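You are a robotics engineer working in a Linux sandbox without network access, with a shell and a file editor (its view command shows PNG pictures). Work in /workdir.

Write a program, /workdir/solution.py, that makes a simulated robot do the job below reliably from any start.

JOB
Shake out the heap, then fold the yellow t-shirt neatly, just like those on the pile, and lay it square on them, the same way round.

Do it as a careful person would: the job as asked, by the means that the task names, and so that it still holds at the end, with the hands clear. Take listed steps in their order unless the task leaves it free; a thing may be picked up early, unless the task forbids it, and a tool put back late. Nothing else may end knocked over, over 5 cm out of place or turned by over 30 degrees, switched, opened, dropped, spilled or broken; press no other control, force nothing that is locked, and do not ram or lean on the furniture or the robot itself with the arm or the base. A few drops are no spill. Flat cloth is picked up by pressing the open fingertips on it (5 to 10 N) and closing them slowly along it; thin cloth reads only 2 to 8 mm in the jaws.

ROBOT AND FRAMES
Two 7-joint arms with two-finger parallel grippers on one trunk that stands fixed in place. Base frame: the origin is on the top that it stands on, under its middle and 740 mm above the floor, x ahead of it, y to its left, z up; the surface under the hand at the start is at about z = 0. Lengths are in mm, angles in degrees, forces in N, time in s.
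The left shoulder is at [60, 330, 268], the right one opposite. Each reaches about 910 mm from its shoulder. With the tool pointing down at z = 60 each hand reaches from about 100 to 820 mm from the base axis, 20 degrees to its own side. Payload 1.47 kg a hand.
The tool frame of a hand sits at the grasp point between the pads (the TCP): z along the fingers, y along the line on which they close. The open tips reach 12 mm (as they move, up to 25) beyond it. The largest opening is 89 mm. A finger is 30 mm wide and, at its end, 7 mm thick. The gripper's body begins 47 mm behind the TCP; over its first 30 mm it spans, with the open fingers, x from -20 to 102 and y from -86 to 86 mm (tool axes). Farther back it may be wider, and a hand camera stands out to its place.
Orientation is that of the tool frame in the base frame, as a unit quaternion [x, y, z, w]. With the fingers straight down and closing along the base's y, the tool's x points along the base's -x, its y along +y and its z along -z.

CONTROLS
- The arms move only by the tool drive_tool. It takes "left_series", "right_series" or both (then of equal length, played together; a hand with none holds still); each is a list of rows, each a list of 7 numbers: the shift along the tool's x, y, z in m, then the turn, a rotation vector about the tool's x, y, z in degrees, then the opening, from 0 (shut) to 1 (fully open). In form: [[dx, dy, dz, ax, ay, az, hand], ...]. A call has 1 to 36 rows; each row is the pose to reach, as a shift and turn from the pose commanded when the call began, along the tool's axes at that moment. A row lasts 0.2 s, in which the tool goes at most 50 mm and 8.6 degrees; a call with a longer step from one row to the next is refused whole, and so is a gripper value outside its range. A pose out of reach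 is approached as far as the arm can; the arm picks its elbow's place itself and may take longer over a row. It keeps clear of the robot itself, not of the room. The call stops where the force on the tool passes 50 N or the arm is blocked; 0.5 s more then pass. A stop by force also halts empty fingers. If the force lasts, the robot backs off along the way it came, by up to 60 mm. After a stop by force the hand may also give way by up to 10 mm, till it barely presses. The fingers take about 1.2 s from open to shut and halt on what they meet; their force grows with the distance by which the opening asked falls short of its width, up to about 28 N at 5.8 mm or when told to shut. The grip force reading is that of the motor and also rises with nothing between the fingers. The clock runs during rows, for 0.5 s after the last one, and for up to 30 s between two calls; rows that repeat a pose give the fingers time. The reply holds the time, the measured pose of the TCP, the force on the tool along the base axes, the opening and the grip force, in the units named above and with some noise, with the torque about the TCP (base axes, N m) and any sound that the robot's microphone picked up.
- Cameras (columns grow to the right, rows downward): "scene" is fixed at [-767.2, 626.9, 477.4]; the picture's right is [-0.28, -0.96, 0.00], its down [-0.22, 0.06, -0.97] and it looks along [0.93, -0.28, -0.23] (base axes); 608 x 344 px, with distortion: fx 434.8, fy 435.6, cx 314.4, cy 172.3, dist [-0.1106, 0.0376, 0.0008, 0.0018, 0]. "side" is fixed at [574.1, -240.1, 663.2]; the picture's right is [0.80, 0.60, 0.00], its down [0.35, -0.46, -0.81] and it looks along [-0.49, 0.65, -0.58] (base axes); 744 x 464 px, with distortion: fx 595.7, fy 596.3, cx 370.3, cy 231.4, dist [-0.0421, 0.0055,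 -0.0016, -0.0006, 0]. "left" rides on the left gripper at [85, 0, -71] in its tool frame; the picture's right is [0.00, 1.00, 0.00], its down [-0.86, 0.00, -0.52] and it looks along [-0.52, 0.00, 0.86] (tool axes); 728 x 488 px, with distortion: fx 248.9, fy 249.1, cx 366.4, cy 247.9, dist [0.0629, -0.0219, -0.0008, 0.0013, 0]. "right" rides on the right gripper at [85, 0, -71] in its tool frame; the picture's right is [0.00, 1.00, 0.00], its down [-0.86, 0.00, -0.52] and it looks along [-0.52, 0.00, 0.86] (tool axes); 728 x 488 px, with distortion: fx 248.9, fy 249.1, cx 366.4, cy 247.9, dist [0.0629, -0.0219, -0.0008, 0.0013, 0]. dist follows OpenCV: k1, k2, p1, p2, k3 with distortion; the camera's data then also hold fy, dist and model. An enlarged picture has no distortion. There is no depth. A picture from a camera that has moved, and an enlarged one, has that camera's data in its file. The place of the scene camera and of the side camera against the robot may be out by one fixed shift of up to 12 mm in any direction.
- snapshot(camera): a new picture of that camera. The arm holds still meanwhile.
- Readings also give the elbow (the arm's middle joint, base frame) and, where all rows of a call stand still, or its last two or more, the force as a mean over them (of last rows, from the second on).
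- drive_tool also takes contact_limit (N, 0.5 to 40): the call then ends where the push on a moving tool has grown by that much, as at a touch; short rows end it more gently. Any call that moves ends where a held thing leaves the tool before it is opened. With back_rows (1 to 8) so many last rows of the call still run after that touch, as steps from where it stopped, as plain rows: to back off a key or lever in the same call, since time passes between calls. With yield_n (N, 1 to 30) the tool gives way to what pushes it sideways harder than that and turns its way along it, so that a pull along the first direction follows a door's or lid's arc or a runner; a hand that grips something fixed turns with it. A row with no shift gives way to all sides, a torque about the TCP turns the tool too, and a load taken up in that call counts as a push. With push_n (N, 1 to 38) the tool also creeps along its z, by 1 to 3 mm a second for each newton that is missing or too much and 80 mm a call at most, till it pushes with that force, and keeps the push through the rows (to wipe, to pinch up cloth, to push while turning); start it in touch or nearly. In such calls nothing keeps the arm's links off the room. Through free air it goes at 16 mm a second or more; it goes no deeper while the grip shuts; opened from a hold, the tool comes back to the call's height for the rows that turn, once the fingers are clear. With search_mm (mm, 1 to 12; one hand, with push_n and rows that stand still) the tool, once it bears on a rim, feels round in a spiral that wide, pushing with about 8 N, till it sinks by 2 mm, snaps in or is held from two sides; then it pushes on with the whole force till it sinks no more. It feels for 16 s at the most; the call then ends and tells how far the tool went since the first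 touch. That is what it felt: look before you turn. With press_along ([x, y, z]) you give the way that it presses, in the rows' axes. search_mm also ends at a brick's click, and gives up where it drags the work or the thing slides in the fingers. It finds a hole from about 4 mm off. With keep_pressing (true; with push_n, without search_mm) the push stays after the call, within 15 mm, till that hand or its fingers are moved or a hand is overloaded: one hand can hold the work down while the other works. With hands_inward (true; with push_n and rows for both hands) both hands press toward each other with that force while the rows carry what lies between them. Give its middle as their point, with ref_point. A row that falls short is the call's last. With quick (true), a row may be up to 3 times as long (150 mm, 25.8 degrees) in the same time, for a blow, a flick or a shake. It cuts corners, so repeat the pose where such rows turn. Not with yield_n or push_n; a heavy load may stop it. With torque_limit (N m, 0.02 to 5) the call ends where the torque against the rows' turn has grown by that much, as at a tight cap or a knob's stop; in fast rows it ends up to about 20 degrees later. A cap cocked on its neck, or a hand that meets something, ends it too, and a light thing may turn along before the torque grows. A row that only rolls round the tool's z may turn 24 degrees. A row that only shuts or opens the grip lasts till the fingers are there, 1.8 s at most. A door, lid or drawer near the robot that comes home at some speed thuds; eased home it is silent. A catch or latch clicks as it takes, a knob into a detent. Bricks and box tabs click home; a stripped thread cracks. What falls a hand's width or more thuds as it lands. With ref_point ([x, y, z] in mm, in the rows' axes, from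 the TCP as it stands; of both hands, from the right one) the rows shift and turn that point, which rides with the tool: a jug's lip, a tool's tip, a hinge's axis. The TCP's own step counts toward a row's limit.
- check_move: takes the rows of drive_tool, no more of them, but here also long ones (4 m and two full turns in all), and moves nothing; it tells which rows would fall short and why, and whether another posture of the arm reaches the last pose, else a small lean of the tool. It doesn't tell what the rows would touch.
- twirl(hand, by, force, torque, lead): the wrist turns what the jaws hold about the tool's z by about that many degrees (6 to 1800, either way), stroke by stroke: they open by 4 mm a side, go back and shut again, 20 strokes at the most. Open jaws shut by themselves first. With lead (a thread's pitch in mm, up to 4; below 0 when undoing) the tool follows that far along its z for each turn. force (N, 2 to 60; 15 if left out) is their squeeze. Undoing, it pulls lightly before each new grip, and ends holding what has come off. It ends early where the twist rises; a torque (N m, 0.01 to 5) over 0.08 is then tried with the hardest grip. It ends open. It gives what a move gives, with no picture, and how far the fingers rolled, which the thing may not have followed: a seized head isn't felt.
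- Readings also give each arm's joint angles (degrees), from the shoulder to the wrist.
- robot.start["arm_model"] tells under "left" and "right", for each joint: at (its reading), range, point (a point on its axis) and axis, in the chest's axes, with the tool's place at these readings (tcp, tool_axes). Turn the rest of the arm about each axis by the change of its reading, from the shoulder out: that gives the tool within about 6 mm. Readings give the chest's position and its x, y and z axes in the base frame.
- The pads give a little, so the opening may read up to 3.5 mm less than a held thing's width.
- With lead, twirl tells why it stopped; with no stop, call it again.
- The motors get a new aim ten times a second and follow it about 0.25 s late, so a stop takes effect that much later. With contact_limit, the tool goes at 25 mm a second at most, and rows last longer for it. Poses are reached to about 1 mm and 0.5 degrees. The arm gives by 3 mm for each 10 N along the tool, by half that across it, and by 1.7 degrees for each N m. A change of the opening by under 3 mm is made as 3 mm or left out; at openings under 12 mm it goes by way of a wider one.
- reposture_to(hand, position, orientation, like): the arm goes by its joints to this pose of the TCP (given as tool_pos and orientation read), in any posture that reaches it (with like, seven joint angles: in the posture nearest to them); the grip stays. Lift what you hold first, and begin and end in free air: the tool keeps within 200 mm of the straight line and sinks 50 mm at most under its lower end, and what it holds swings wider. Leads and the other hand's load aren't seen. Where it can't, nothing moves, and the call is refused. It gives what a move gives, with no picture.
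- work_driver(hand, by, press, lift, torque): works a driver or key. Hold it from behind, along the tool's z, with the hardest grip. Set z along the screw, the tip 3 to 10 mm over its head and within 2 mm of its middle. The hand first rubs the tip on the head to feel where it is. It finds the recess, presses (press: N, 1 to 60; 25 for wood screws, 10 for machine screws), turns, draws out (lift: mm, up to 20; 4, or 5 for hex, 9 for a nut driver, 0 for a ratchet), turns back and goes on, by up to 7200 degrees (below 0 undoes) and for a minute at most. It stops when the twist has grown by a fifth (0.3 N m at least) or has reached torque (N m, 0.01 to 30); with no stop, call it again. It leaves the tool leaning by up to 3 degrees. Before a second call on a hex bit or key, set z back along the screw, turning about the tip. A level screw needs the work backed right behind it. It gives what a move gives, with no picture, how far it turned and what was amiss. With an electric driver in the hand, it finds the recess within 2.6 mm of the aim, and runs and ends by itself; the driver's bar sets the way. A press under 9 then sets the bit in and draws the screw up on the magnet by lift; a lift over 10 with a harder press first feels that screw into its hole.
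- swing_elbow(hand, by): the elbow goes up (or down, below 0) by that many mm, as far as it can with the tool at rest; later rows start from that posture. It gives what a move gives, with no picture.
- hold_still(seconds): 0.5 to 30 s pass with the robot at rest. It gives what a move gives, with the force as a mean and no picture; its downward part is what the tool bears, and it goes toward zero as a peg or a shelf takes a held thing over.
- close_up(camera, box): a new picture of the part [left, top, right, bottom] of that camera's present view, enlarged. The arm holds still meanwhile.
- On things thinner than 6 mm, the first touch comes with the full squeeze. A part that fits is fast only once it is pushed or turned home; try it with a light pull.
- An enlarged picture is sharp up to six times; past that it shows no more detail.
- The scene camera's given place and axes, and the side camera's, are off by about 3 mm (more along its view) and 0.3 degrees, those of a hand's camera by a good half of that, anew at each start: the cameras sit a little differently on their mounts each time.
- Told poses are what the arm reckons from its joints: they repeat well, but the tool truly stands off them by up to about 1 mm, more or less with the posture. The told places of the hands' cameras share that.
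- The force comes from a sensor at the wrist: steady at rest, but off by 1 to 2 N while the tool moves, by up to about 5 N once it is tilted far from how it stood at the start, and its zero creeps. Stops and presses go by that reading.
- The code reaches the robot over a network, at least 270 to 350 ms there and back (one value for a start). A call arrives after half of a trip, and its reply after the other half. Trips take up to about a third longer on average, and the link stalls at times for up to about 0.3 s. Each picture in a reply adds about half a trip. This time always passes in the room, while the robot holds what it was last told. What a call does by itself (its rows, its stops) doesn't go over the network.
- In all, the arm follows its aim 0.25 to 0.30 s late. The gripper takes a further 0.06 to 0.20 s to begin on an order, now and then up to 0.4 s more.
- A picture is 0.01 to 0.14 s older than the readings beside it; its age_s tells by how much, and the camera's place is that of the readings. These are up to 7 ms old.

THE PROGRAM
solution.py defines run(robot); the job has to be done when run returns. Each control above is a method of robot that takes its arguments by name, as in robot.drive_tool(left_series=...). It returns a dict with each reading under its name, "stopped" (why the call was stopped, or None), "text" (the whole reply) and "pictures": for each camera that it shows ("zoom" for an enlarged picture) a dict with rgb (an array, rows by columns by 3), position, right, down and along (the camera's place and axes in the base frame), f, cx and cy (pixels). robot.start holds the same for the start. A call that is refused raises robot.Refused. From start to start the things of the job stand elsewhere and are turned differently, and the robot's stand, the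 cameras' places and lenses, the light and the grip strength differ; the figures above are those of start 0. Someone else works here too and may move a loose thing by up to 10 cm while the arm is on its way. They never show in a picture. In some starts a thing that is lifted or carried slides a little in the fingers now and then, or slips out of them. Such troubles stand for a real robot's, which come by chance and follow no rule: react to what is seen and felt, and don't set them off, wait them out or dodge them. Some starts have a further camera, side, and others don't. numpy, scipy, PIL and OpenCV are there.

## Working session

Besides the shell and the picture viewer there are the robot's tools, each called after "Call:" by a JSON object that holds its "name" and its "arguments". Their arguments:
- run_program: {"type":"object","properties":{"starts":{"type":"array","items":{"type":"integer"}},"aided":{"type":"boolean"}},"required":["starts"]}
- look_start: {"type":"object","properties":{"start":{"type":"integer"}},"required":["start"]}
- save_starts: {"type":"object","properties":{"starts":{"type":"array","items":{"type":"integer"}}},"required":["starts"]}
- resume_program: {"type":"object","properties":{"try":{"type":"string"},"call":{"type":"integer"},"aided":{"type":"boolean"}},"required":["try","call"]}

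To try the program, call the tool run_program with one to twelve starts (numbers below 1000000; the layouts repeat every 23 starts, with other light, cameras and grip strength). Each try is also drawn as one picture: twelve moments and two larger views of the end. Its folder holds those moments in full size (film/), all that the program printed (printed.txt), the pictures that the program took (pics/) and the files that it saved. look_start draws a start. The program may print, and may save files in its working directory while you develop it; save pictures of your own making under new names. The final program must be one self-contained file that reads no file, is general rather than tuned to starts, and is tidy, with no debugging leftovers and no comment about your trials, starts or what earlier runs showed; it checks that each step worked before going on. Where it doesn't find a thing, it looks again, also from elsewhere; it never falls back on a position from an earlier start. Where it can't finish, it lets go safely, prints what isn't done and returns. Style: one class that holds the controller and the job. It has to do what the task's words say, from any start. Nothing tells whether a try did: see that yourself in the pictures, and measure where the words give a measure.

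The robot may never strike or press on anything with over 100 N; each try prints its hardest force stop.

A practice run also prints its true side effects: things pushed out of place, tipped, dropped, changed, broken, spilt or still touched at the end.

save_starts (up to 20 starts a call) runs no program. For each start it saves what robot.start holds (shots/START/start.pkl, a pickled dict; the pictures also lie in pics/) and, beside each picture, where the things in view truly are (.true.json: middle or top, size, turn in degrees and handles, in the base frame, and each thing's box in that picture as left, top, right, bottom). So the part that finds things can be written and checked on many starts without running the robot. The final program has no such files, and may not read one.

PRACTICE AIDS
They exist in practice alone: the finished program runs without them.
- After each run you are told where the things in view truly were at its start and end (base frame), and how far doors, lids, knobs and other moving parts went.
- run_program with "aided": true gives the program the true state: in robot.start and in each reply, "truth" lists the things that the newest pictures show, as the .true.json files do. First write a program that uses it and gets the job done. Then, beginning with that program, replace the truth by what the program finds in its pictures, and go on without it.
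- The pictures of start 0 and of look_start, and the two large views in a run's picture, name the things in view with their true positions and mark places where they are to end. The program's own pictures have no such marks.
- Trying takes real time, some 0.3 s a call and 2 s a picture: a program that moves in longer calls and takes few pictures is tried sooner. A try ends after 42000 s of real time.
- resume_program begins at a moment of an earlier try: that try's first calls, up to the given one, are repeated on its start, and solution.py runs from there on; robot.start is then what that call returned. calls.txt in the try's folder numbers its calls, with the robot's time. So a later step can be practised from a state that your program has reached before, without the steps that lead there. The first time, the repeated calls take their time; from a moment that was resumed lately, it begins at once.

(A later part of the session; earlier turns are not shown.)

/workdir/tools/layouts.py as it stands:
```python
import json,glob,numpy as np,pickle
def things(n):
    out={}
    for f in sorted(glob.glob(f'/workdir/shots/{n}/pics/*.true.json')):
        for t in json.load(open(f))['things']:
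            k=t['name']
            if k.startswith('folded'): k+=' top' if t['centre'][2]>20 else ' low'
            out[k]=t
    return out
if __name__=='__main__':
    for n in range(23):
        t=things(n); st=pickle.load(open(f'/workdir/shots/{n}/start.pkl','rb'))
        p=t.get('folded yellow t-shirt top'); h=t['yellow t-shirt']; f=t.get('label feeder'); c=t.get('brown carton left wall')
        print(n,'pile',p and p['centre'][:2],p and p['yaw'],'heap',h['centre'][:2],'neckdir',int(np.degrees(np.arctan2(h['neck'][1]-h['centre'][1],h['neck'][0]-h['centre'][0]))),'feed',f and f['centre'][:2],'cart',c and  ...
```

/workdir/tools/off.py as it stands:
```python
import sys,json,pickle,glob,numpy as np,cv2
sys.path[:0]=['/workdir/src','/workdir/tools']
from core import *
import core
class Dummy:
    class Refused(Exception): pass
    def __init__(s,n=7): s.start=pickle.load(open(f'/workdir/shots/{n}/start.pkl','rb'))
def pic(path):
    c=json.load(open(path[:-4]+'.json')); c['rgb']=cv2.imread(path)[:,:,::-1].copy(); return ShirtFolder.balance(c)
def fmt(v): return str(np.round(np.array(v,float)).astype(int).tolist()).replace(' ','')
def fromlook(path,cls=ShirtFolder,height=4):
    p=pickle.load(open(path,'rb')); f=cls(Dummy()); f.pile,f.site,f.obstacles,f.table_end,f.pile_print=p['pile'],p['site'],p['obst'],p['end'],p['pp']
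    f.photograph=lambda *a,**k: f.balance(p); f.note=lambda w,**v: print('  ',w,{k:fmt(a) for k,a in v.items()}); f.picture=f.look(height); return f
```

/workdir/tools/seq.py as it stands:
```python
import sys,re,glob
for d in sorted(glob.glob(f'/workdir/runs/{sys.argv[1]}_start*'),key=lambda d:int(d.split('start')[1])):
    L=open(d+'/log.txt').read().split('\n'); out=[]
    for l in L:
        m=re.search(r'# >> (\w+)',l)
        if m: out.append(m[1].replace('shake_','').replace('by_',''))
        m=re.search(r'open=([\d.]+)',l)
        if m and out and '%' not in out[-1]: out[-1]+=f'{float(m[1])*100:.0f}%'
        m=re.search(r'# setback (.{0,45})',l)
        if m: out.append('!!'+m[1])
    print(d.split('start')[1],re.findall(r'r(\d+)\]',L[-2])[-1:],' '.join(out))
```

```bash
cd /workdir; sed -n 720,984p src/core.py; cat src/dev.py src/t1.py
```

```text
                continue
            if not hem and (worse < 0.3 or left.held and right.held):
                continue
            pair = {LEFT: left, RIGHT: right}
            effort = max(self.choose_lean(hand, goal, level=True)[1]
                         for hand, goal in self.ridge_grips(pair).items())
            score = worse + better / 3 + 2 * share - (length(ridge) > 400) / 4 - (effort / 90)**2
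            if score > best[0]:
                best = score, pair, hem
        return best[1:]

    def ridge_grips(self, pair):
        way = 75 + wrap(bearing(pair[LEFT].point - pair[RIGHT].point) - 75)
        return {hand: self.choose_grip(hand, pair[hand].grip, way + np.array([0, -45, 45, -90, 90]))
                for hand in HANDS}

    def pinch_pair(self, pair):
        """Pinch two corners; return the cameras' headings for when the ridge lies across the site."""
        grips = self.ridge_grips(pair)
        self.pinch(grips, opening=36)
        turn = wrap(self.site[2] + 90 - bearing(pair[LEFT].point - pair[RIGHT].point))
        return {hand: min(grips[hand][2] + turn, self.site[2] + 90) for hand in HANDS}

    def pinch_one(self, point, **options):
        self.pinch({LEFT: self.choose_grip(LEFT, point, (0, 30, -30, 60, -60, 90, -90))}, **options)

    def lifted(self, height):
        return {hand: (np.append(self.tip(hand)[:2], height),) for hand in sorted(self.held)}

    def shake_heap(self):
        """Lift the heap by its middle, shake it and draw it out."""
        depth = cv2.distanceTransform(self.shirt.astype(np.uint8), cv2.DIST_L2, 5)
        self.pinch_one(np.append(self.pixels(depth == depth.max())[0], 0), opening=50, feel=True)
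        self.move(self.lifted(300), {LEFT: (spot(self.site, 390, 25, 500), (0, 0), 0)})
        self.shake()
        self.move({LEFT: (spot(self.site, 400, 25, 400),)}, {LEFT: (spot(self.site, 10, -60, 30),)})
        self.last_held = [(self.tip(LEFT)[:2], 0.0)]
        self.release()

    def shake_by_corner(self, corner):
        """Hang the shirt from one corner, shake it and draw it out at full length."""
        self.pinch_one(corner.grip)
        self.move(self.lifted(200), {LEFT: (spot(self.site, -10, -150, 560), (0, 0), 0)})
        self.shake()
        self.move({LEFT: (spot(self.site, -30, -160, 510),)}, {LEFT: (spot(self.site, 90, -50, 410),)},
                  {LEFT: (spot(self.site, 415, 55, 20),)})
        self.last_held = [(self.tip(LEFT)[:2], max(0.85 * corner.chance, 0.32))]
        self.release({LEFT: heading(self.site[2])})

    def shake_by_pair(self, pair):
        """Hang the shirt from two corners, shake it and lay it down toward the robot."""
        cameras = self.pinch_pair(pair)
        span = min(length(self.tip(LEFT) - self.tip(RIGHT)), 400)

        def across(u, z, shift=0):
            return {hand: (spot(self.site, u, shift + SIDE[hand] * span / 2, z), (0, 0), cameras[hand])
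                    for hand in HANDS}

        self.move(self.lifted(200), across(320, 460))
        span = self.stretch(440)
        self.shake()
        shift = min(165 - span / 2, 0)
        self.move(across(410, 450), across(405, 410), across(280, 285, shift / 3),
                  across(10, 25, shift), pace=40)
        trust = 0.85 if span > 230 else 0.3
        self.last_held = [(self.tip(hand)[:2], trust * pair[hand].chance) for hand in HANDS]
        self.release({hand: -heading(self.site[2]) for hand in HANDS})

    def shake_by_hem(self, pair):
        """Hang the shirt from the hem's corners, shake it and lay it flat on the site, collar first."""
        cameras = self.pinch_pair(pair)
        span = length(pair[LEFT].grip - pair[RIGHT].grip) - 4

        def across(u, z, lean=0):
            return {hand: (spot(self.site, u, SIDE[hand] * span / 2, z),
                           lean * heading(self.site[2]), cameras[hand]) for hand in HANDS}

        self.move(self.lifted(70), across(170, 310), across(70, 480, -10))
        if span < HEM_WIDTH - 56:
            span = self.stretch(HEM_WIDTH - 42)
        self.shake()
        self.move(across(-15, 425, -20), across(20, 370, -15), across(350, 62), pace=35)
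        self.move(across(393, 10, 10), pace=20)
        self.last_held = [(self.tip(hand)[:2], 0.7 * max(pair[hand].chance, 0.5)) for hand in HANDS]
        self.release({hand: heading(self.site[2]) for hand in HANDS})

    def turn_over(self, frame, size):
        """Hang the flat shirt from its right side and lay it on its face."""
        stations = {LEFT: size - 25, RIGHT: 65}
        self.pinch({hand: self.choose_grip(hand, spot(frame, u, -0.44 * HEM_WIDTH, 0), (frame[2],))
                    for hand, u in stations.items()}, opening=36)

        def along(v, z, near_v=None):
            sides = {LEFT: v, RIGHT: v if near_v is None else near_v}
            return {hand: (spot(self.site, u, sides[hand], z),) for hand, u in stations.items()}

        self.move(along(-110, 90), along(-50, 230), along(-80, 440))
        self.shake()
        self.move(along(-175, 360), along(-160, 285), along(40, 95), along(125, 25, 90), pace=35)
        self.last_held = [(self.tip(LEFT)[:2], 0.9)]
        self.release()

    def spread(self):
        """Shake the shirt out until it lies flat on its face; return its frame and length."""
        hem_tries, heaped = 0, True
        for _ in range(40):
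            self.look()
            stitching = self.find_stitching()
            corners = self.find_corners(stitching)
            pair, hem = self.choose_pair(stitching, corners)
            self.note("corners", corners=corners, pair=pair, hem=hem, stitching=stitching)
            flat = self.measure_flat(pair) if hem and hem_tries else None
            if flat and not self.shirt_print:
                return flat
            try:
                if heaped or not corners:
                    self.shake_heap()
                elif flat:
                    self.turn_over(*flat)
                elif hem and hem_tries < 3:
                    self.shake_by_hem(pair)
                elif pair and not hem:
                    self.shake_by_pair(pair)
                else:
                    start = self.last_held[0][0]
                    self.shake_by_corner(max(corners, key=lambda corner: corner.chance - corner.held
                                             + length(corner.point - start) / 1000))
                hem_tries = hem_tries + 1 if hem and not (flat or heaped) and hem_tries < 3 else 0
                heaped = False
            except self.Setback as setback:
                self.note("setback " + str(setback))
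                self.set_down()
                hem_tries, heaped = 0, True
        raise self.Setback("the shirt would not lie flat")

    # ---------------------------------------------------------------- folding

    def fold_side(self, frame, size, side, half):
        """Turn one side with its sleeve over, about the line that lies half a width out."""
        points = to_frame(frame, self.outline) * (1, side)
        stations = np.arange(70, 141, 5)
        sleeve = stations[(self.edge(points, stations, 1) - np.abs(stations - 90) / 4).argmax()]
        us = {LEFT: size - 24, RIGHT: sleeve}
        edges = {hand: self.edge(points, [u], 1)[0] for hand, u in us.items()}
        outward = side * heading(frame[2] + 90)
        self.pinch({hand: self.choose_grip(hand, spot(frame, u, side * (edges[hand] - 14), 0),
                                           frame[2] + np.array([0, 45, 90])) for hand, u in us.items()},
                   opening=36, slide={hand: -16 * outward for hand in HANDS})
        radii = {hand: side * to_frame(frame, self.tip(hand)[:2])[1] - half for hand in HANDS}

        def turned(angle):
            stop = {}
            for hand, u in us.items():
                v, z = radii[hand] * heading(angle) * (1, 0.9) + (half + angle / 26, 4 + angle / 20)
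                stop[hand] = spot(frame, u, side * v, z), outward * angle / 5
            return stop

        self.move(*(turned(angle) for angle in range(30, 181, 30)), pace=20)
        self.release({hand: -outward for hand in HANDS})

    def measure_strip(self, frame):
        """Frame (collar to hem), length and edges' offsets of the shirt with its sides turned in."""
        points = to_frame(frame, self.outline)
        low, high = points[:, 0].min(), points[:, 0].max()
        stations = np.linspace(low + 50, high - 20, 12)
        left, right = (self.edge(points, stations, side) for side in (1, -1))
        self.note("strip", low=low, high=high, left=left, right=right)
        slope, offset = np.polyfit(stations, (left + right) / 2, 1)
        origin = to_base(frame, (low, offset + slope * low))
        return np.append(origin, frame[2] + bearing((1, slope))), high - low, left - right

    def fold_in_half(self, frame, size, top):
        """Lift the collar end and lay it over the hem, so that the top layer is that long."""
        shoulders = dict(zip(HANDS, self.edge(to_frame(frame, self.outline)[:, ::-1], (70, -70), -1)))
        ahead = heading(frame[2])
        self.pinch({hand: self.choose_grip(hand, spot(frame, shoulders[hand] + 14, 70 * SIDE[hand], 0),
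                                           frame[2] + SIDE[hand] * np.array([75, 60]),
                                           -7 * SIDE[hand] * heading(frame[2] + 90)) for hand in HANDS},
                   opening=40, slide={hand: 18 * ahead for hand in HANDS})
        held = {hand: shoulders[hand] + 32 for hand in HANDS}

        def across(u, z, lean, sign):
            return {hand: (spot(frame, u + sign * held[hand], 70 * SIDE[hand], z),
                           -lean * ahead - 7 * SIDE[hand] * heading(frame[2] + 90))
                    for hand in HANDS}

        self.move(across(0, 60, 5, 1), across(-15, 150, 10, 1), across(-25, 215, 10, 1), pace=30)
        hem = self.find_dragged_hem(frame)
        collar = hem + top - (size - top - 10)
        self.move(across(collar - 170, 195, 20, -1), across(collar - 110, 160, 27, -1),
                  across(collar - 50, 100, 33, -1), across(collar - 15, 50, 40, -1), pace=30)
        self.move(across(collar - 5, 24, 42, -1), pace=12)
        self.release({hand: ahead for hand in HANDS})

    def find_dragged_hem(self, frame):
        """How far along the frame the hem lies while the collar end is held up."""
        picture = self.call("close_up", camera=LEFT, box=[0, 0, 728, 488])["pictures"]["zoom"]
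        cloth = self.cloth_mask(self.top_view(self.balance(picture), 6))
        points = to_frame(frame, self.pixels(cloth))
        points = points[(np.abs(points[:, 1]) < 60) & (points[:, 0] < SHIRT_LENGTH)]
        hem = np.median(self.edge(points[:, ::-1], range(-50, 51, 10), 1))
        self.note("hem", u=hem)
        if not 150 < hem < 340:
            raise self.Setback("the hem was not seen")
        return hem

    def fold(self, frame, size):
        top, width = 2 * self.pile[1] + 8
        for side in (-1, 1):
            self.fold_side(frame, size, side, width / 2)
            self.look()
            strip, strip_size, widths = self.measure_strip(frame)
        self.fold_in_half(strip, strip_size, top)

    # ---------------------------------------------------------------- stacking

    def measure_package(self):
        picture = self.look(height=12)
        mark = self.print_near(picture, 20, self.outline.mean(axis=0), 80)
        if mark is None:
            raise self.Setback("the folded shirt does not show its print")
        frame, half = self.rectangle(self.outline, mark[2])
        self.note("package", frame=frame, size=2 * half, mark=mark)
        return frame, half, mark

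    def stack(self, frame, half):
        """Carry the folded shirt by its two sides and lay it on the pile, collar end first."""
        self.follow_pile(self.photograph_pile(self.pile[0]), least=4)
        pile, _, height = self.pile
        points = to_frame(frame, self.outline)
        edges = {hand: abs(self.edge(points, [0], SIDE[hand])[0]) for hand in HANDS}
        inward = {hand: -SIDE[hand] * heading(frame[2] + 90) for hand in HANDS}
        self.pinch({hand: self.choose_grip(hand, spot(frame, 0, SIDE[hand] * (edges[hand] - 4), 0),
                                           (frame[2],), 15 * inward[hand]) for hand in HANDS},
                   opening=48, slide={hand: 20 * inward[hand] for hand in HANDS})

        def over(place, u, z, pitch=0):
            return {hand: (spot(place, u, SIDE[hand] * (edges[hand] - 23), z),
                           -15 * SIDE[hand] * heading(place[2] + 90) - pitch * heading(place[2]),
                           place[2]) for hand in HANDS}

        self.move(over(frame, 0, 70), over(frame, 0, height + 115), pace=25)
        self.move(over(pile, 45, height + 115), pace=30)
        self.move(over(pile, 45, height + 75), over(pile, 12, height + 35), over(pile, 0, height + 18),
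                  pace=15)
        self.release({hand: SIDE[hand] * heading(pile[2] + 90) for hand in HANDS}, opening=32)

    # ---------------------------------------------------------------- the job

    def run(self):
        self.survey()
        for _ in range(4):
            try:
                self.fold(*self.spread())
                frame, half, mark = self.measure_package()
                self.stack(frame, half)
                self.photograph_pile(self.pile[0])
                return
            except self.Setback as setback:
                self.note("setback " + str(setback))
                self.set_down()


def run(robot):
    ShirtFolder(robot).run()


# ------------------------------------------------------------------ development wrapper
import time, os, traceback, pickle
def fmt(v):
    if isinstance(v,(tuple,list)) and any(isinstance(a,np.ndarray) for a in v): return '('+' '.join(fmt(a) for a in v)+')'
    if isinstance(v,dict): return '{'+' '.join(f'{k[0] if k in HANDS else k}:{fmt(a)}' for k,a in v.items())+'}'
    try:
        a=np.array(v,float); return str(np.round(a).astype(int).tolist()).replace(' ','') if a.ndim else f'{float(a):.1f}'
    except Exception: return str(v)
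class Dev(ShirtFolder):
    def __init__(s,robot):
        s.t0=time.time(); s.n=0; s.k=0; s.f=open('log.txt','w'); s.im=None; super().__init__(robot)
    def out(s,t): s.f.write(f"[{s.n} {s.state['time_s']:.0f}s r{time.time()-s.t0:.0f}] {t}\n"); s.f.flush()
    def note(s,what,**v):
        if what=='corners':
            if s.im is not None:
                P=lambda p:tuple(np.round(np.asarray(p[:2])-MAP_CORNER).astype(int).tolist())
                for q in s.outline[v['stitching']>0.04]: cv2.circle(s.im,P(q),2,(255,0,255),-1)
                for c in v['corners']: cv2.circle(s.im,P(c.point),int(2+16*c.chance),(0,0,0) if c.held else (255,255,255),2)
                s.flush()
            return s.out('# corners '+' '.join(f"{fmt(c.point)}{c.chance:.2f}{'*'*c.held}" for c in v['corners'] if c.chance>.1)+f" hem={v['hem']}")
        s.out('# '+what+' '+' '.join(f'{k}={fmt(a)}' for k,a in v.items()))
    def call(s,control,**a):
        s.n+=1
        try: r=super().call(control,**a)
        except s.Setback as e: s.show(control+' !! '+str(e)); raise
        if control not in('close_up','snapshot'):
            extra=' '.join(k for k in a if k in('quick','push_n','contact_limit'))
            txt=' | '.join(l[:160] for l in r['text'].split('\n') if 'reach' in l[:150] or 'sound' in l[:30] or 'heard' in l[:60])
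            s.show(control[:5]+' '+extra+' '+(r.get('stopped') or '')[:90]+txt)
        return r
    def show(s,t):
        st=s.state
        s.out('  '+' '.join(f"{h[0]}{fmt(s.tip(h))}t{np.degrees(np.arccos(min(1,-s.pose(h)[1].apply([0,0,1])[2]))):.0f} F{length(st[h+'_contact_force']):.0f} w{s.width(h)}" for h in HANDS)+' '+' '.join(fmt(st[h+'_joint angles']) for h in HANDS)+' '+t)
    def truth(s):
        t=s.state.get('truth'); t=t.get('things',[]) if isinstance(t,dict) else t or []
        for x in t:
            if x['name']=='yellow t-shirt' and s.im is not None:
                for c,col in zip(x['own_corners']+[x['neck']],[(0,0,255)]*2+[(255,0,0)]*2+[(0,160,0)]): cv2.drawMarker(s.im,tuple(np.round(np.array(c[:2])-MAP_CORNER).astype(int).tolist()),col,1,10,2)
                s.flush()
            if x['name']=='yellow t-shirt': s.note('truth',own=x['own_corners'],neck=x['neck'],open=str(x['lies_open']),top=x['top_z'])
            if x['name'].startswith('folded') and x['centre'][2]>20: s.note('truepile',c=x['centre'],yaw=x['yaw']+90)
    def photograph(s,*a,**k):
        p=super().photograph(*a,**k); s.last=p; return p
    def draw(s,tag,height=4,outline=True):
        s.flush(); v=s.top_view(s.last,height); s.im=np.ascontiguousarray(np.clip(v*170,0,255).astype(np.uint8)[:,:,::-1]); s.k+=1; s.tag=f'v{s.k:02d}_{tag}'
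        P=lambda p:np.round(np.asarray(p)-MAP_CORNER).astype(np.int32)
        for fr,half,h in s.obstacles+([s.pile] if s.pile else []): cv2.polylines(s.im,[P(to_base(fr,half*[(1,1),(1,-1),(-1,-1),(-1,1)]))],True,(255,0,0),1)
        if s.site is not None: cv2.polylines(s.im,[P(to_base(s.site,[(0,55),(40,140),(415,157),(415,-157),(40,-140),(0,-55)]))],True,(255,255,0),1)
        s.flush()
    def flush(s):
        if s.im is None: return
        y=int(s.table_end[1]) if np.isfinite(s.table_end[1]) else 730
        im=np.ascontiguousarray(s.im[max(y-780+400,0):y+350,100:730].transpose(1,0,2)[::-1,::-1]); cv2.imwrite(s.tag+'.jpg',im,[1,92])
    def look(s,*a,**k):
        p=super().look(*a,**k); s.draw('look',*a,**k); s.note('look '+s.tag,area=s.shirt.sum()/1000,print=s.shirt_print); s.truth()
        pickle.dump({k:v for k,v in p.items() if k!='balanced'}|{'pile':s.pile,'site':s.site,'obst':s.obstacles,'end':s.table_end,'pp':s.pile_print,'held':s.last_held},open(s.tag+'.pkl','wb')); return p
    def pinch(s,grips,*a,**k):
        s.note('pinch',g=grips)
        if s.im is not None:
            for h,g in grips.items():
                c=g[0][:2]-MAP_CORNER; d=heading(g[2]+90)*k.get('opening',40)/2
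                cv2.line(s.im,tuple(np.round(c-d).astype(int).tolist()),tuple(np.round(c+d).astype(int).tolist()),(0,200,0) if h==LEFT else (255,0,255),3)
            s.flush()
        return super().pinch(grips,*a,**k)
    def survey(s):
        super().survey(); s.note('survey',end=s.table_end,pile=s.pile,mark=s.pile_print,site=s.site,obst=' '.join(fmt(o) for o in s.obstacles)); s.truth(); s.draw('pile',s.pile[2])
def _wrap(name):
    def f(s,*a,**k):
        s.note('>> '+name); return getattr(ShirtFolder,name)(s,*a,**k)
    setattr(Dev,name,f)
for _n in dir(ShirtFolder):
    if _n.startswith(('shake_','turn_','fold_','set_','stack','carry','mend')): _wrap(_n)
def variant(tag):
    for k in range(50):
        try: os.mkdir(f'/workdir/exp/claims/{tag}_{k}'); return k
        except FileExistsError: pass
def script(d): d.run()
def run(robot):
    d=Dev(robot)
    try: script(d)
    except Exception: d.out(traceback.format_exc()); print(traceback.format_exc().strip().split('\n')[-1][-80:])
    d.out('end')
def script(d):
    d.survey(); look=d.look
    def counted(*a,**kw):
        p=look(*a,**kw)
        if time.time()-d.t0>3000 and not getattr(d,'folding',0): raise SystemError('enough')
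        return p
    d.look=counted
    fl=d.spread(); d.folding=1; d.fold(*fl); fr,half,mark=d.measure_package(); d.stack(fr,half); d.photograph_pile(d.pile[0]); d.draw('end',50,False); d.truth()
```

```bash
cd /workdir; python3 tools/seq.py 029 | cut -c1-330; cat tools/rows.py; python3 tools/rows.py 029 5,14,17,19
```

```text
0 ['3060'] heap30% pair60% hem90% hem !!the cloth slipped from the right hand  set_down30% heap20% corner40%
2 ['3171'] heap30% corner30% pair60% hem80% corner30% pair60% hem90%
3 ['1528'] heap30% corner30% pair !!stopped in row 4 (left hand): the arm was blo set_down
5 ['3045'] heap30% corner40% pair40% pair !!the left hand fell short  set_down80% heap20% corner40% pair60%
6 ['3102'] heap30% corner30% corner40% pair80% pair80% pair70% hem90%
9 ['1531'] heap30% corner30% pair !!stopped in row 3 (left hand): the arm was blo set_down
10 ['3016'] heap30% hem60% pair60% hem90% corner30% pair60%
12 ['1496'] heap30% corner50% pair70% pair !!the left hand fell short  set_down
14 ['3142'] heap30% pair70% hem80% pair70% pair70% pair !!the cloth slipped from the left hand  set_down30% heap20%
17 ['3074'] heap30% corner30% pair40% hem70% pair60% hem !!no room for the right hand  set_down60% heap30% corner50%
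19 ['3034'] heap30% pair !!the left hand fell short  set_down50% heap20% corner !!stopped in row 4 (left hand): the arm was blo set_down40% heap20% hem30% corner !!stopped in row 3 (left hand): the force on th set_down30%
21 ['1234'] heap30% pair !!stopped in row 4 (left hand): the arm was blo set_down
import sys,glob,cv2,numpy as np
# rows.py run starts [first [cols [width]]]
run=sys.argv[1]; first=int(sys.argv[3]) if len(sys.argv)>3 else 2; cols=int(sys.argv[4]) if len(sys.argv)>4 else 7; w=int(sys.argv[5]) if len(sys.argv)>5 else 270; rows=[]
for s in sys.argv[2].split(','):
    fs=sorted(glob.glob(f'/workdir/runs/{run}_start{s}/v*.jpg')); fs=fs[first:][:cols] if first>=0 else fs[first:]; ims=[]
    for f in fs:
        im=cv2.imread(f); im=im[:,40:680]; im=cv2.resize(im,(w,int(w*630/640)),interpolation=cv2.INTER_AREA); cv2.putText(im,s+' '+f.split('/')[-1][:3],(2,12),0,0.45,(0,0,255),1); ims.append(im)
    while len(ims)<cols: ims.append(np.zeros((int(w*630/640),w,3),np.uint8))
    rows.append(np.hstack(ims))
cv2.imwrite('/workdir/viz/a.jpg',np.vstack(rows),[1,92])
```

View /workdir/viz/a.jpg

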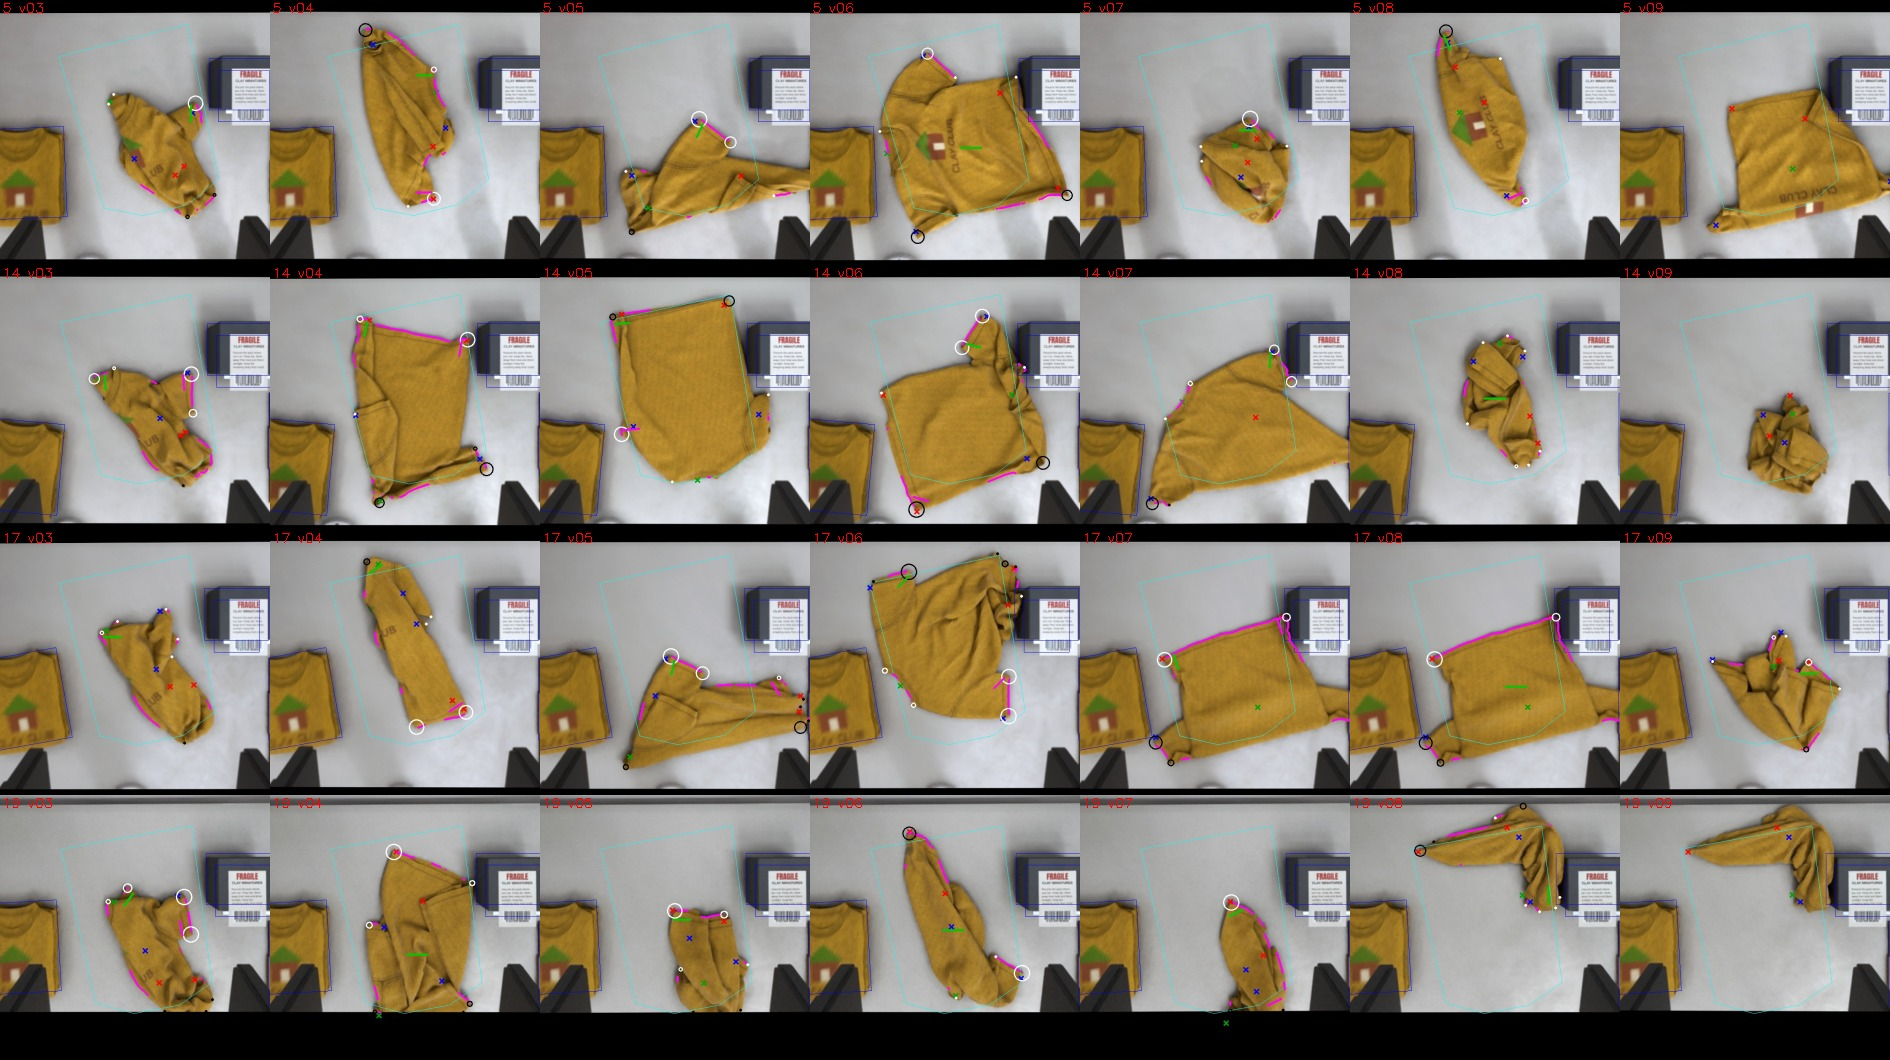

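```bash
cd /workdir; for s in 3 12 19 5 17; do echo "== $s"; grep -n "survey" runs/029_start$s/log.txt | cut -c1-200; grep -B3 -A1 -E "!!|setback" runs/029_start$s/log.txt | cut -c1-260 | head -32; done
```

```text
== 3
7:[10 16s r18] # survey end=[718,532] pile=([278,375,6] [108,90] 36.2) mark=[255,374,7] site=[220,55,12] obst=([530,-142,0] [62,91] 78.0) ([502,-142,0] [62,69] 78.0) ([328,-298,0] [98,102] 8.0)
[47 112s r1467]   l[196,221,25]t11 F2 w3.6 r[282,-194,25]t0 F1 w7.2 [41,-30,-6,177,-2,44,140] [33,-19,-2,171,-2,28,-69] drive  
[48 113s r1497]   l[196,220,25]t11 F1 w21.6 r[282,-194,25]t0 F0 w22.0 [41,-30,-6,177,-2,44,140] [33,-18,-2,171,-2,28,-69] drive  
[49 116s r1525]   l[175,216,57]t12 F1 w21.6 r[262,-197,59]t0 F0 w22.0 [40,-41,3,176,4,57,142] [34,-33,-1,173,-1,39,-68] drive  stopped in row 4 (left hand): the arm was blocked (forearm on something outside); the comm
[49 116s r1525] # setback stopped in row 4 (left hand): the arm was blocked (forearm on something outside); the commanded pose is now the measured one 
[49 116s r1525] # >> set_down 
== 12
7:[10 17s r18] # survey end=[723,532] pile=([368,364,8] [108,89] 33.6) mark=[345,362,10] site=[180,20,18] obst=([526,-137,0] [62,90] 78.0) ([498,-137,0] [62,68] 78.0) ([326,-297,0] [96,103] 8.0)
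[54 133s r1490] # >> shake_by_pair 
[54 133s r1490] # pinch g={l:([141,188,0] [0,0] 93.6) r:([436,-50,0] [0,0] 138.6)}
[55 137s r1492]   l[181,175,217]t15 F1 w89.0 r[350,-300,300]t0 F0 w88.3 [38,-47,2,152,10,87,117] [5,-37,0,134,0,83,6] repos  stopped (left hand): the arm was blocked (forearm on something outside); the commanded pos
[55 137s r1492] # setback the left hand fell short 
[55 137s r1492] # >> set_down 
== 19
7:[10 16s r16] # survey end=[818,528] pile=([367,387,3] [108,90] 32.2) mark=[344,387,5] site=[220,65,10] obst=([530,-142,0] [61,90] 78.0) ([502,-142,0] [61,68] 78.0) ([330,-300,0] [100,100] 8.0)
[36 83s r1126]   l[192,145,71]t0 F0 w22.0 r[223,-22,69]t18 F1 w22.4 [42,-40,15,174,14,46,144] [37,-13,19,157,38,34,-76] drive  
[37 85s r1127]   l[187,154,131]t6 F30 w22.0 r[230,-27,141]t19 F29 w22.4 [40,-45,13,165,11,66,143] [29,-25,42,149,-3,49,-26] drive  
[38 87s r1129]   l[193,143,200]t12 F0 w88.9 r[221,-17,188]t12 F0 w88.9 [38,-39,10,149,10,81,143] [42,-35,21,153,16,49,-52] drive  
[38 87s r1129] # setback the left hand fell short 
[38 87s r1129] # >> set_down 
--
[64 152s r1790]   l[616,190,16]t2 F4 w4.6 r[350,-299,300]t0 F0 w88.5 [19,33,-5,105,4,40,12] [5,-36,0,134,0,83,6] drive  
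[65 155s r1825]   l[616,191,16]t2 F1 w22.4 r[350,-299,300]t0 F0 w88.5 [19,33,-5,105,4,40,12] [5,-36,0,133,0,83,6] drive  
[66 157s r1843]   l[604,195,28]t4 F0 w22.4 r[350,-299,300]t0 F0 w88.5 [18,33,-5,101,4,50,11] [5,-36,0,133,0,83,6] drive  stopped in row 4 (left hand): the arm was blocked (hand on something outside); the command
[66 157s r1843] # setback stopped in row 4 (left hand): the arm was blocked (hand on something outside); the commanded pose is now the measured one 
[66 157s r1843] # >> set_down 
--
[103 248s r2977]   l[490,-35,189]t0 F1 w88.9 r[350,-300,299]t0 F1 w88.9 [40,19,1,96,0,66,-50] [6,-37,0,134,0,83,6] repos  
[104 250s r2978]   l[490,-34,96]t0 F1 w39.9 r[350,-300,300]t0 F1 w88.9 [39,24,2,103,-1,53,-49] [6,-37,0,134,0,83,6] drive  
[105 252s r2991]   l[493,-35,72]t14 F6 w41.0 r[350,-300,300]t0 F0 w88.9 [29,22,8,114,14,36,-64] [6,-37,0,134,0,83,6] drive  stopped in row 3 (left hand): the force on the tool passed its limit at 69 N (the readings
[105 252s r2991] # setback stopped in row 3 (left hand): the force on the tool passed its limit at 69 N (the readings are from after the stop); the commanded pose is now the measured one 
[105 252s r2991] # >> set_down 
== 5
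7:[10 16s r16] # survey end=[716,634] pile=([318,476,2] [107,89] 39.0) mark=[295,477,4] site=[230,150,14] obst=([529,-35,0] [61,82] 78.0) ([501,-35,0] [61,60] 78.0) ([328,-250,0] [98,150] 8.0)
[64 164s r1950]   l[197,314,26]t18 F1 w21.7 r[283,-21,24]t0 F0 w22.4 [10,-33,6,178,-2,52,121] [42,4,12,147,-2,29,-3] drive  
[65 166s r1963]   l[176,310,71]t18 F1 w21.7 r[261,-25,69]t0 F0 w22.4 [13,-52,8,178,1,71,121] [44,-6,13,149,2,37,-4] drive  
[66 167s r1964]   l[176,309,120]t6 F1 w21.7 r[261,-26,140]t0 F0 w22.4 [13,-82,2,179,0,88,117] [47,-15,9,144,3,51,-5] drive  left hand out of reach, approached as far as the arm can: row 3 (row 3: the arm would meet the robot's body; short by 22.0 mm and 6.0 de
[66 167s r1964] # setback the left hand fell short 
[66 167s r1964] # >> set_down 
== 17
7:[10 16s r16] # survey end=[716,728] pile=([328,573,10] [108,90] 33.5) mark=[305,570,12] site=[230,255,12] obst=([529,76,0] [62,76] 78.0) ([501,76,0] [62,54] 78.0) ([328,-200,0] [98,200] 8.0)
[88 224s r2388]   l[416,409,190]t0 F1 w88.9 r[350,-300,300]t0 F1 w88.9 [-14,-19,1,139,0,60,96] [6,-37,0,134,0,83,6] repos  
[89 227s r2391]   l[416,409,190]t0 F1 w88.9 r[500,163,190]t0 F0 w88.9 [-14,-19,1,139,0,60,96] [49,42,-1,60,0,78,-61] repos  
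[90 229s r2392]   l[416,409,95]t0 F1 w35.5 r[500,162,94]t0 F1 w36.3 [-14,-10,1,148,1,42,96] [48,44,0,71,0,65,-61] drive  
[90 229s r2392] # setback no room for the right hand 
[90 229s r2392] # >> set_down 
```

```bash
cd /workdir; cat tools/kin.py; head -c 1500 runs/029_start3/calls.txt; ls runs/029_start3; cat tools/fake.py
```

```text
import numpy as np,pickle,sys
from scipy.spatial.transform import Rotation as Rot
sys.path.insert(0,'/workdir/exp')
from base import down
ST=pickle.load(open('/workdir/shots/7/start.pkl','rb'))
class Arm:
    def __init__(s,h,st=ST):
        m=st['arm_model'][h]; s.q0=np.radians(m['at']); s.lim=np.radians(m['range'])
        s.P=np.array(m['point'])+[0,0,268]; s.A=np.array(m['axis']); s.A/=np.linalg.norm(s.A,axis=1)[:,None]
        s.tcp=np.array(m['tcp'])+[0,0,268]; s.R0=Rot.from_matrix(np.array(m['tool_axes']).T).as_matrix()
    def fk(s,q):
        Rm=np.eye(3); t=np.zeros(3); P=[];A=[]
        for i in range(7):
            p=Rm@s.P[i]+t; a=Rm@s.A[i]; P.append(p);A.append(a)
            Ri=Rot.from_rotvec(a*(q[i]-s.q0[i])).as_matrix()
            Rm=Ri@Rm; t=Ri@(t-p)+p
        return Rm@s.tcp+t,Rm@s.R0,np.array(P),np.array(A)
    def ik(s,p,R,q,it=60):
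        q=q.copy(); R=R.as_matrix()
        for _ in range(it):
            t,Rm,P,A=s.fk(q)
            e=np.r_[(p-t)/300,Rot.from_matrix(R@Rm.T).as_rotvec()]
            J=np.vstack([np.cross(A,t-P).T/300,A.T])
            Ji=J.T@np.linalg.inv(J@J.T+1e-3*np.eye(6))
            mid=s.lim.mean(1); half=(s.lim[:,1]-s.lim[:,0])/2
            g=-((q-mid)/half)**9*0.1-0.2*q*np.array([0,0,1,0,.5,0,0])
            dq=Ji@e+(np.eye(7)-np.linalg.pinv(J)@J)@g
            q=np.clip(q+dq*min(1,0.3/np.abs(dq).max()),s.lim[:,0],s.lim[:,1])
        t,Rm,P,A=s.fk(q)
        return q,np.linalg.norm(p-t),np.degrees(Rot.from_matrix(R@Rm.T).magnitude()),P
    def solve(s,p,R,sg):
        best=None; p=np.array(p,float); hd=np.arctan2(p[1]-s.P[0][1],p[0]-60)*(-1 if sg>0 else 1)
        for q6 in (80,0,-50):
            for q7 in (0,):
                q=np.radians([0,0,0,100,0,q6,q7]); q[0]=hd
                r=s.ik(p,R,q,80); c=r[1]+r[2]+abs(r[0][2])+abs(r[0][4])
                if best is None or c<best[0]: best=(c,r)
        return best[1]
if __name__=='__main__':
    np.set_printoptions(precision=0,suppress=True,linewidth=200)
    for h in ['left','right']:
        a=Arm(h); print(h,a.fk(np.zeros(7))[2],a.fk(np.zeros(7))[0],a.fk(np.zeros(7))[1])
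    a=Arm('left'); print(a.fk(np.radians([-70.0, -37.6, 39.5, 65.5, 39.4, 119.1, 174.2]))[0])
    a=Arm('right'); print(a.fk(np.radians([101.4, -115.8, -39.6, 143.6, -53.5, 93.5, -175.3]))[0])
1 3.7 s reposture_to
2 5.9 s drive_tool
3 9.3 s reposture_to
4 9.6 s close_up
5 11.4 s reposture_to
6 11.7 s close_up
7 13.3 s reposture_to
8 13.6 s close_up
9 15.9 s reposture_to
10 16.2 s close_up
11 19.8 s reposture_to
12 20.1 s close_up
13 23.2 s reposture_to
14 24.7 s drive_tool
15 28.9 s drive_tool
16 31.5 s drive_tool
17 37.4 s drive_tool
18 40.1 s drive_tool
19 44.6 s drive_tool
20 46.0 s drive_tool
21 47.4 s drive_tool
22 48.6 s drive_tool
23 50.4 s drive_tool
24 52.0 s reposture_to
25 52.2 s close_up
26 54.8 s reposture_to
27 56.7 s drive_tool
28 58.1 s drive_tool
29 60.8 s drive_tool
30 65.3 s drive_tool
31 67.9 s drive_tool
32 73.6 s drive_tool
33 75.8 s drive_tool
34 77.4 s drive_tool
35 78.7 s drive_tool
36 80.2 s drive_tool
37 82.5 s reposture_to
38 82.8 s close_up
39 85.6 s reposture_to
40 88.5 s reposture_to
41 91.4 s drive_tool
42 93.6 s drive_tool
43 96.2 s drive_tool
44 101.4 s drive_tool
45 103.7 s drive_tool
46 106.1 s drive_tool
47 111.8 s drive_tool
48 113.2 s drive_tool
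49 115.8 s drive_tool
50 117.0 s drive_tool
51 119.0 s drive_tool
calls.txt
film
film.png
log.txt
pics
printed.txt
solution.py
v01_pile.jpg
v02_look.jpg
v02_look.pkl
v03_look.jpg
v03_look.pkl
v04_look.jpg
v04_look.pkl
import sys,time; sys.path.insert(0,'/workdir/tools')
from off import *
from layouts import things
class Fake(Dummy):
    def __init__(s,n):
        super().__init__(n); s.st={k:v for k,v in s.start.items() if k!='pictures'}; s.time=0
    def reposture_to(s,hand,position,orientation,like):
        s.st=dict(s.st); s.st[hand+'_tool_pos']=position; s.st[hand+'_orientation']=orientation; s.st['stopped']=None; s.hook('repo',like); return s.st
    def drive_tool(s,quick=False,**k):
        s.st=dict(s.st); s.st['stopped']=None
        st0=dict(s.st); n=len(k.get('left_series',k.get('right_series'))); assert n<=36
        for i in range(n):
            for h in HANDS:
                if h+'_series' not in k: continue
                row=np.array(k[h+'_series'][i]); prev=np.array(k[h+'_series'][i-1]) if i else np.zeros(7); m=3 if quick else 1
                assert length(row[:3]-prev[:3])<=0.05*m and np.degrees((Rotation.from_rotvec(prev[3:6],degrees=True).inv()*Rotation.from_rotvec(row[3:6],degrees=True)).magnitude())<=8.6*m
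                r=Rotation.from_quat(st0[h+'_orientation'])
                s.st[h+'_tool_pos']=(st0[h+'_tool_pos']+r.apply(row[:3]*1000)).tolist(); s.st[h+'_orientation']=(r*Rotation.from_rotvec(row[3:6],degrees=True)).as_quat().tolist(); s.st[h+'_gripper_width']=max(4,row[6]*89)
            s.time+=0.2; s.hook('push' if 'push_n' in k else 'row',None)
        s.time+=0.9
        return s.st
FLAT=[(0,52),(14,0),(0,-52),(35,-135),(70,-185),(160,-178),(150,-146),(415,-157),(415,157),(150,146),(160,178),(70,185),(35,135)]
def dense(P):
    P=np.array(P,float); return np.concatenate([np.linspace(a,b,int(length(a-b))+2) for a,b in zip(P,np.roll(P,-1,0))])
def setup(n):
    r=Fake(n); f=ShirtFolder(r); t=things(n); p=t['folded yellow t-shirt top']; fy=t['label feeder']['centre'][1]
    f.table_end=np.array([719,fy+645.]); f.pile=(np.array([*p['centre'][:2],p['yaw']+90]),np.array([108,90.]),36); f.pile_print=f.pile[0]
    f.obstacles=[(np.array([526,fy-20,0.]),np.array([60,80.]),78),(np.array([498,fy-20,0.]),np.array([60,58.]),78),(np.array([327,fy-260,0.]),np.array([97,170.]),8)]
    f.site=f.choose_site(); f.follow_pile=lambda *a,**k:None; f.find_dragged_hem=lambda fr:250
    def photo(x,y,box=None):
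        f.park(RIGHT); f.travel({LEFT:f.goal(LEFT,(x-62,y,380),(12,0),0)})
    f.photograph=photo
    return r,f,t
def shape(f,P,frame=None):
    f.outline=np.round(to_base(f.site if frame is None else frame,dense(P))).astype(np.int32); f.shirt=f.paint(f.outline)
def trial(n,only=None,verbose=False):
    r,f,t=setup(n); rec=[]
    def hook(kind,like):
        f.state=r.st; S={h:f.spheres(h,*f.pose(h)) for h in HANDS}; row={'kind':kind}
        for h in HANDS:
            c,reach=S[h]; tip,rot=f.pose(h); z=rot.apply([0,0,1]); q=f.posture(h,tip,rot)
            own=(length(c[0,FINGERS:HAND_PARTS,None]-c[0,None,-4:])-RADII[-4:]-RADII[FINGERS:HAND_PARTS,None]).min()
            row[h]=dict(tip=tip,lean=np.degrees(np.arccos(min(1,-z[2]))),to=bearing(z),side=np.degrees(np.arcsin(abs(rot.apply([0,1,0])[2]))),room=f.room_gaps(c).min(),own=own,reach=reach[0],j6=q[5],j7=abs(q[6]))
        row['apart']=(length(S[LEFT][0][0][:,None]-S[RIGHT][0][0])-RADII-RADII[:,None]).min(); rec.append(row)
    r.hook=hook; print(n,'site',fmt(f.site),'pile',fmt(f.pile[0]))
    hem=lambda u,w:{h:to_base(f.site,(u,SIDE[h]*w)) for h in HANDS}
    c=np.array([*t['yellow t-shirt']['centre'][:2],0]); strip=[(0,52),(14,0),(0,-52),(20,-93),(415,-93),(415,93),(20,93)]
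    pk=np.append(to_base(f.site,(185,0)),f.site[2])
    from types import SimpleNamespace as NS
    def pair(a,b):
        a,b=to_base(f.site,a),to_base(f.site,b); d=(a-b)/length(a-b)
        return {LEFT:NS(point=a,grip=np.append(a-20*d,0),chance=1),RIGHT:NS(point=b,grip=np.append(b+20*d,0),chance=1)}
    acts=[('heap',[(90,90),(-90,90),(-90,-90),(90,-90)],c,f.shake_heap),('tip',FLAT,None,lambda:f.shake_by_corner(pair((380,20),(0,0))[LEFT])),('diag',FLAT,None,lambda:f.shake_by_pair(pair((440,55),(-20,-60)))),
     ('slv',FLAT,None,lambda:f.shake_by_pair(pair((10,170),(300,-20)))),('hemL',FLAT,None,lambda:f.shake_by_hem(pair((320,160),(10,160)))),('hemR',FLAT,None,lambda:f.shake_by_hem(pair((320,-160),(10,-160)))),('hemN',FLAT,None,lambda:f.shake_by_hem(pair((0,157),(0,-157)))),('hem',FLAT,None,lambda:f.shake_by_hem(pair((415,157),(415,-157)))),('turn',FLAT,None,lambda:f.turn_over(f.site,415)),
     ('right',FLAT,None,lambda:f.fold_side(f.site,415,-1,94)),('left',FLAT,None,lambda:f.fold_side(f.site,415,1,94)),('half',strip,None,lambda:f.fold_in_half(f.site,415,224)),
     ('stack',[(112,94),(112,-94),(-112,-94),(-112,94)],pk,lambda:f.stack(pk,None))]
    for name,P,fr,act in acts:
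        if only and name not in only: continue
        f.photograph(485,f.site[1]+40); rec.clear(); shape(f,P,fr); t0=time.time(); T=r.time; err=''
        try: act()
        except f.Setback as e: err='!!'+str(e); f.held.clear()
        if not rec: print(name,err); continue
        push=[x for x in rec if x['kind']=='push']
        print(f' {name:5} {r.time-T:2.0f}s cpu{time.time()-t0:.1f} apart{min(x["apart"] for x in rec):4.0f} '+' | '.join(f"room{min(x[h]['room'] for x in rec):4.0f} own{min(x[h]['own'] for x in rec):4.0f} reach{min(x[h]['reach'] for x in rec):4.0f}-{max(x[h]['reach'] for x in rec):3.0f} lean{max(x[h]['lean'] for x in rec):3.0f} j6{min(x[h]['j6'] for x in rec):4.0f} j7{max(x[h]['j7'] for x in rec):4.0f} p{push[0][h]['lean'] if push else -1:3.0f}/{push[0][h]['side'] if push else -1:2.0f}" for h in HANDS),err)
        if verbose:
            for x in rec: print('    ',x['kind'],round(x['apart']),*(f"{fmt(x[h]['tip'])} {x[h]['lean']:.0f}>{x[h]['to']:.0f} room{x[h]['room']:.0f} own{x[h]['own']:.0f} re{x[h]['reach']:.0f} j6 {x[h]['j6']:.0f}" for h in HANDS))
if __name__=='__main__':
    ns=[int(a) for a in sys.argv[1].split(',')]
    for n in ns:
        if len(sys.argv)>2 and sys.argv[2]=='site': r,f,t=setup(n); print(n,fmt(f.site),fmt(f.pile[0]),end=' ; ')
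        else: trial(n,sys.argv[2].split(',') if len(sys.argv)>2 and sys.argv[2]!='all' else None,len(sys.argv)>3)
```

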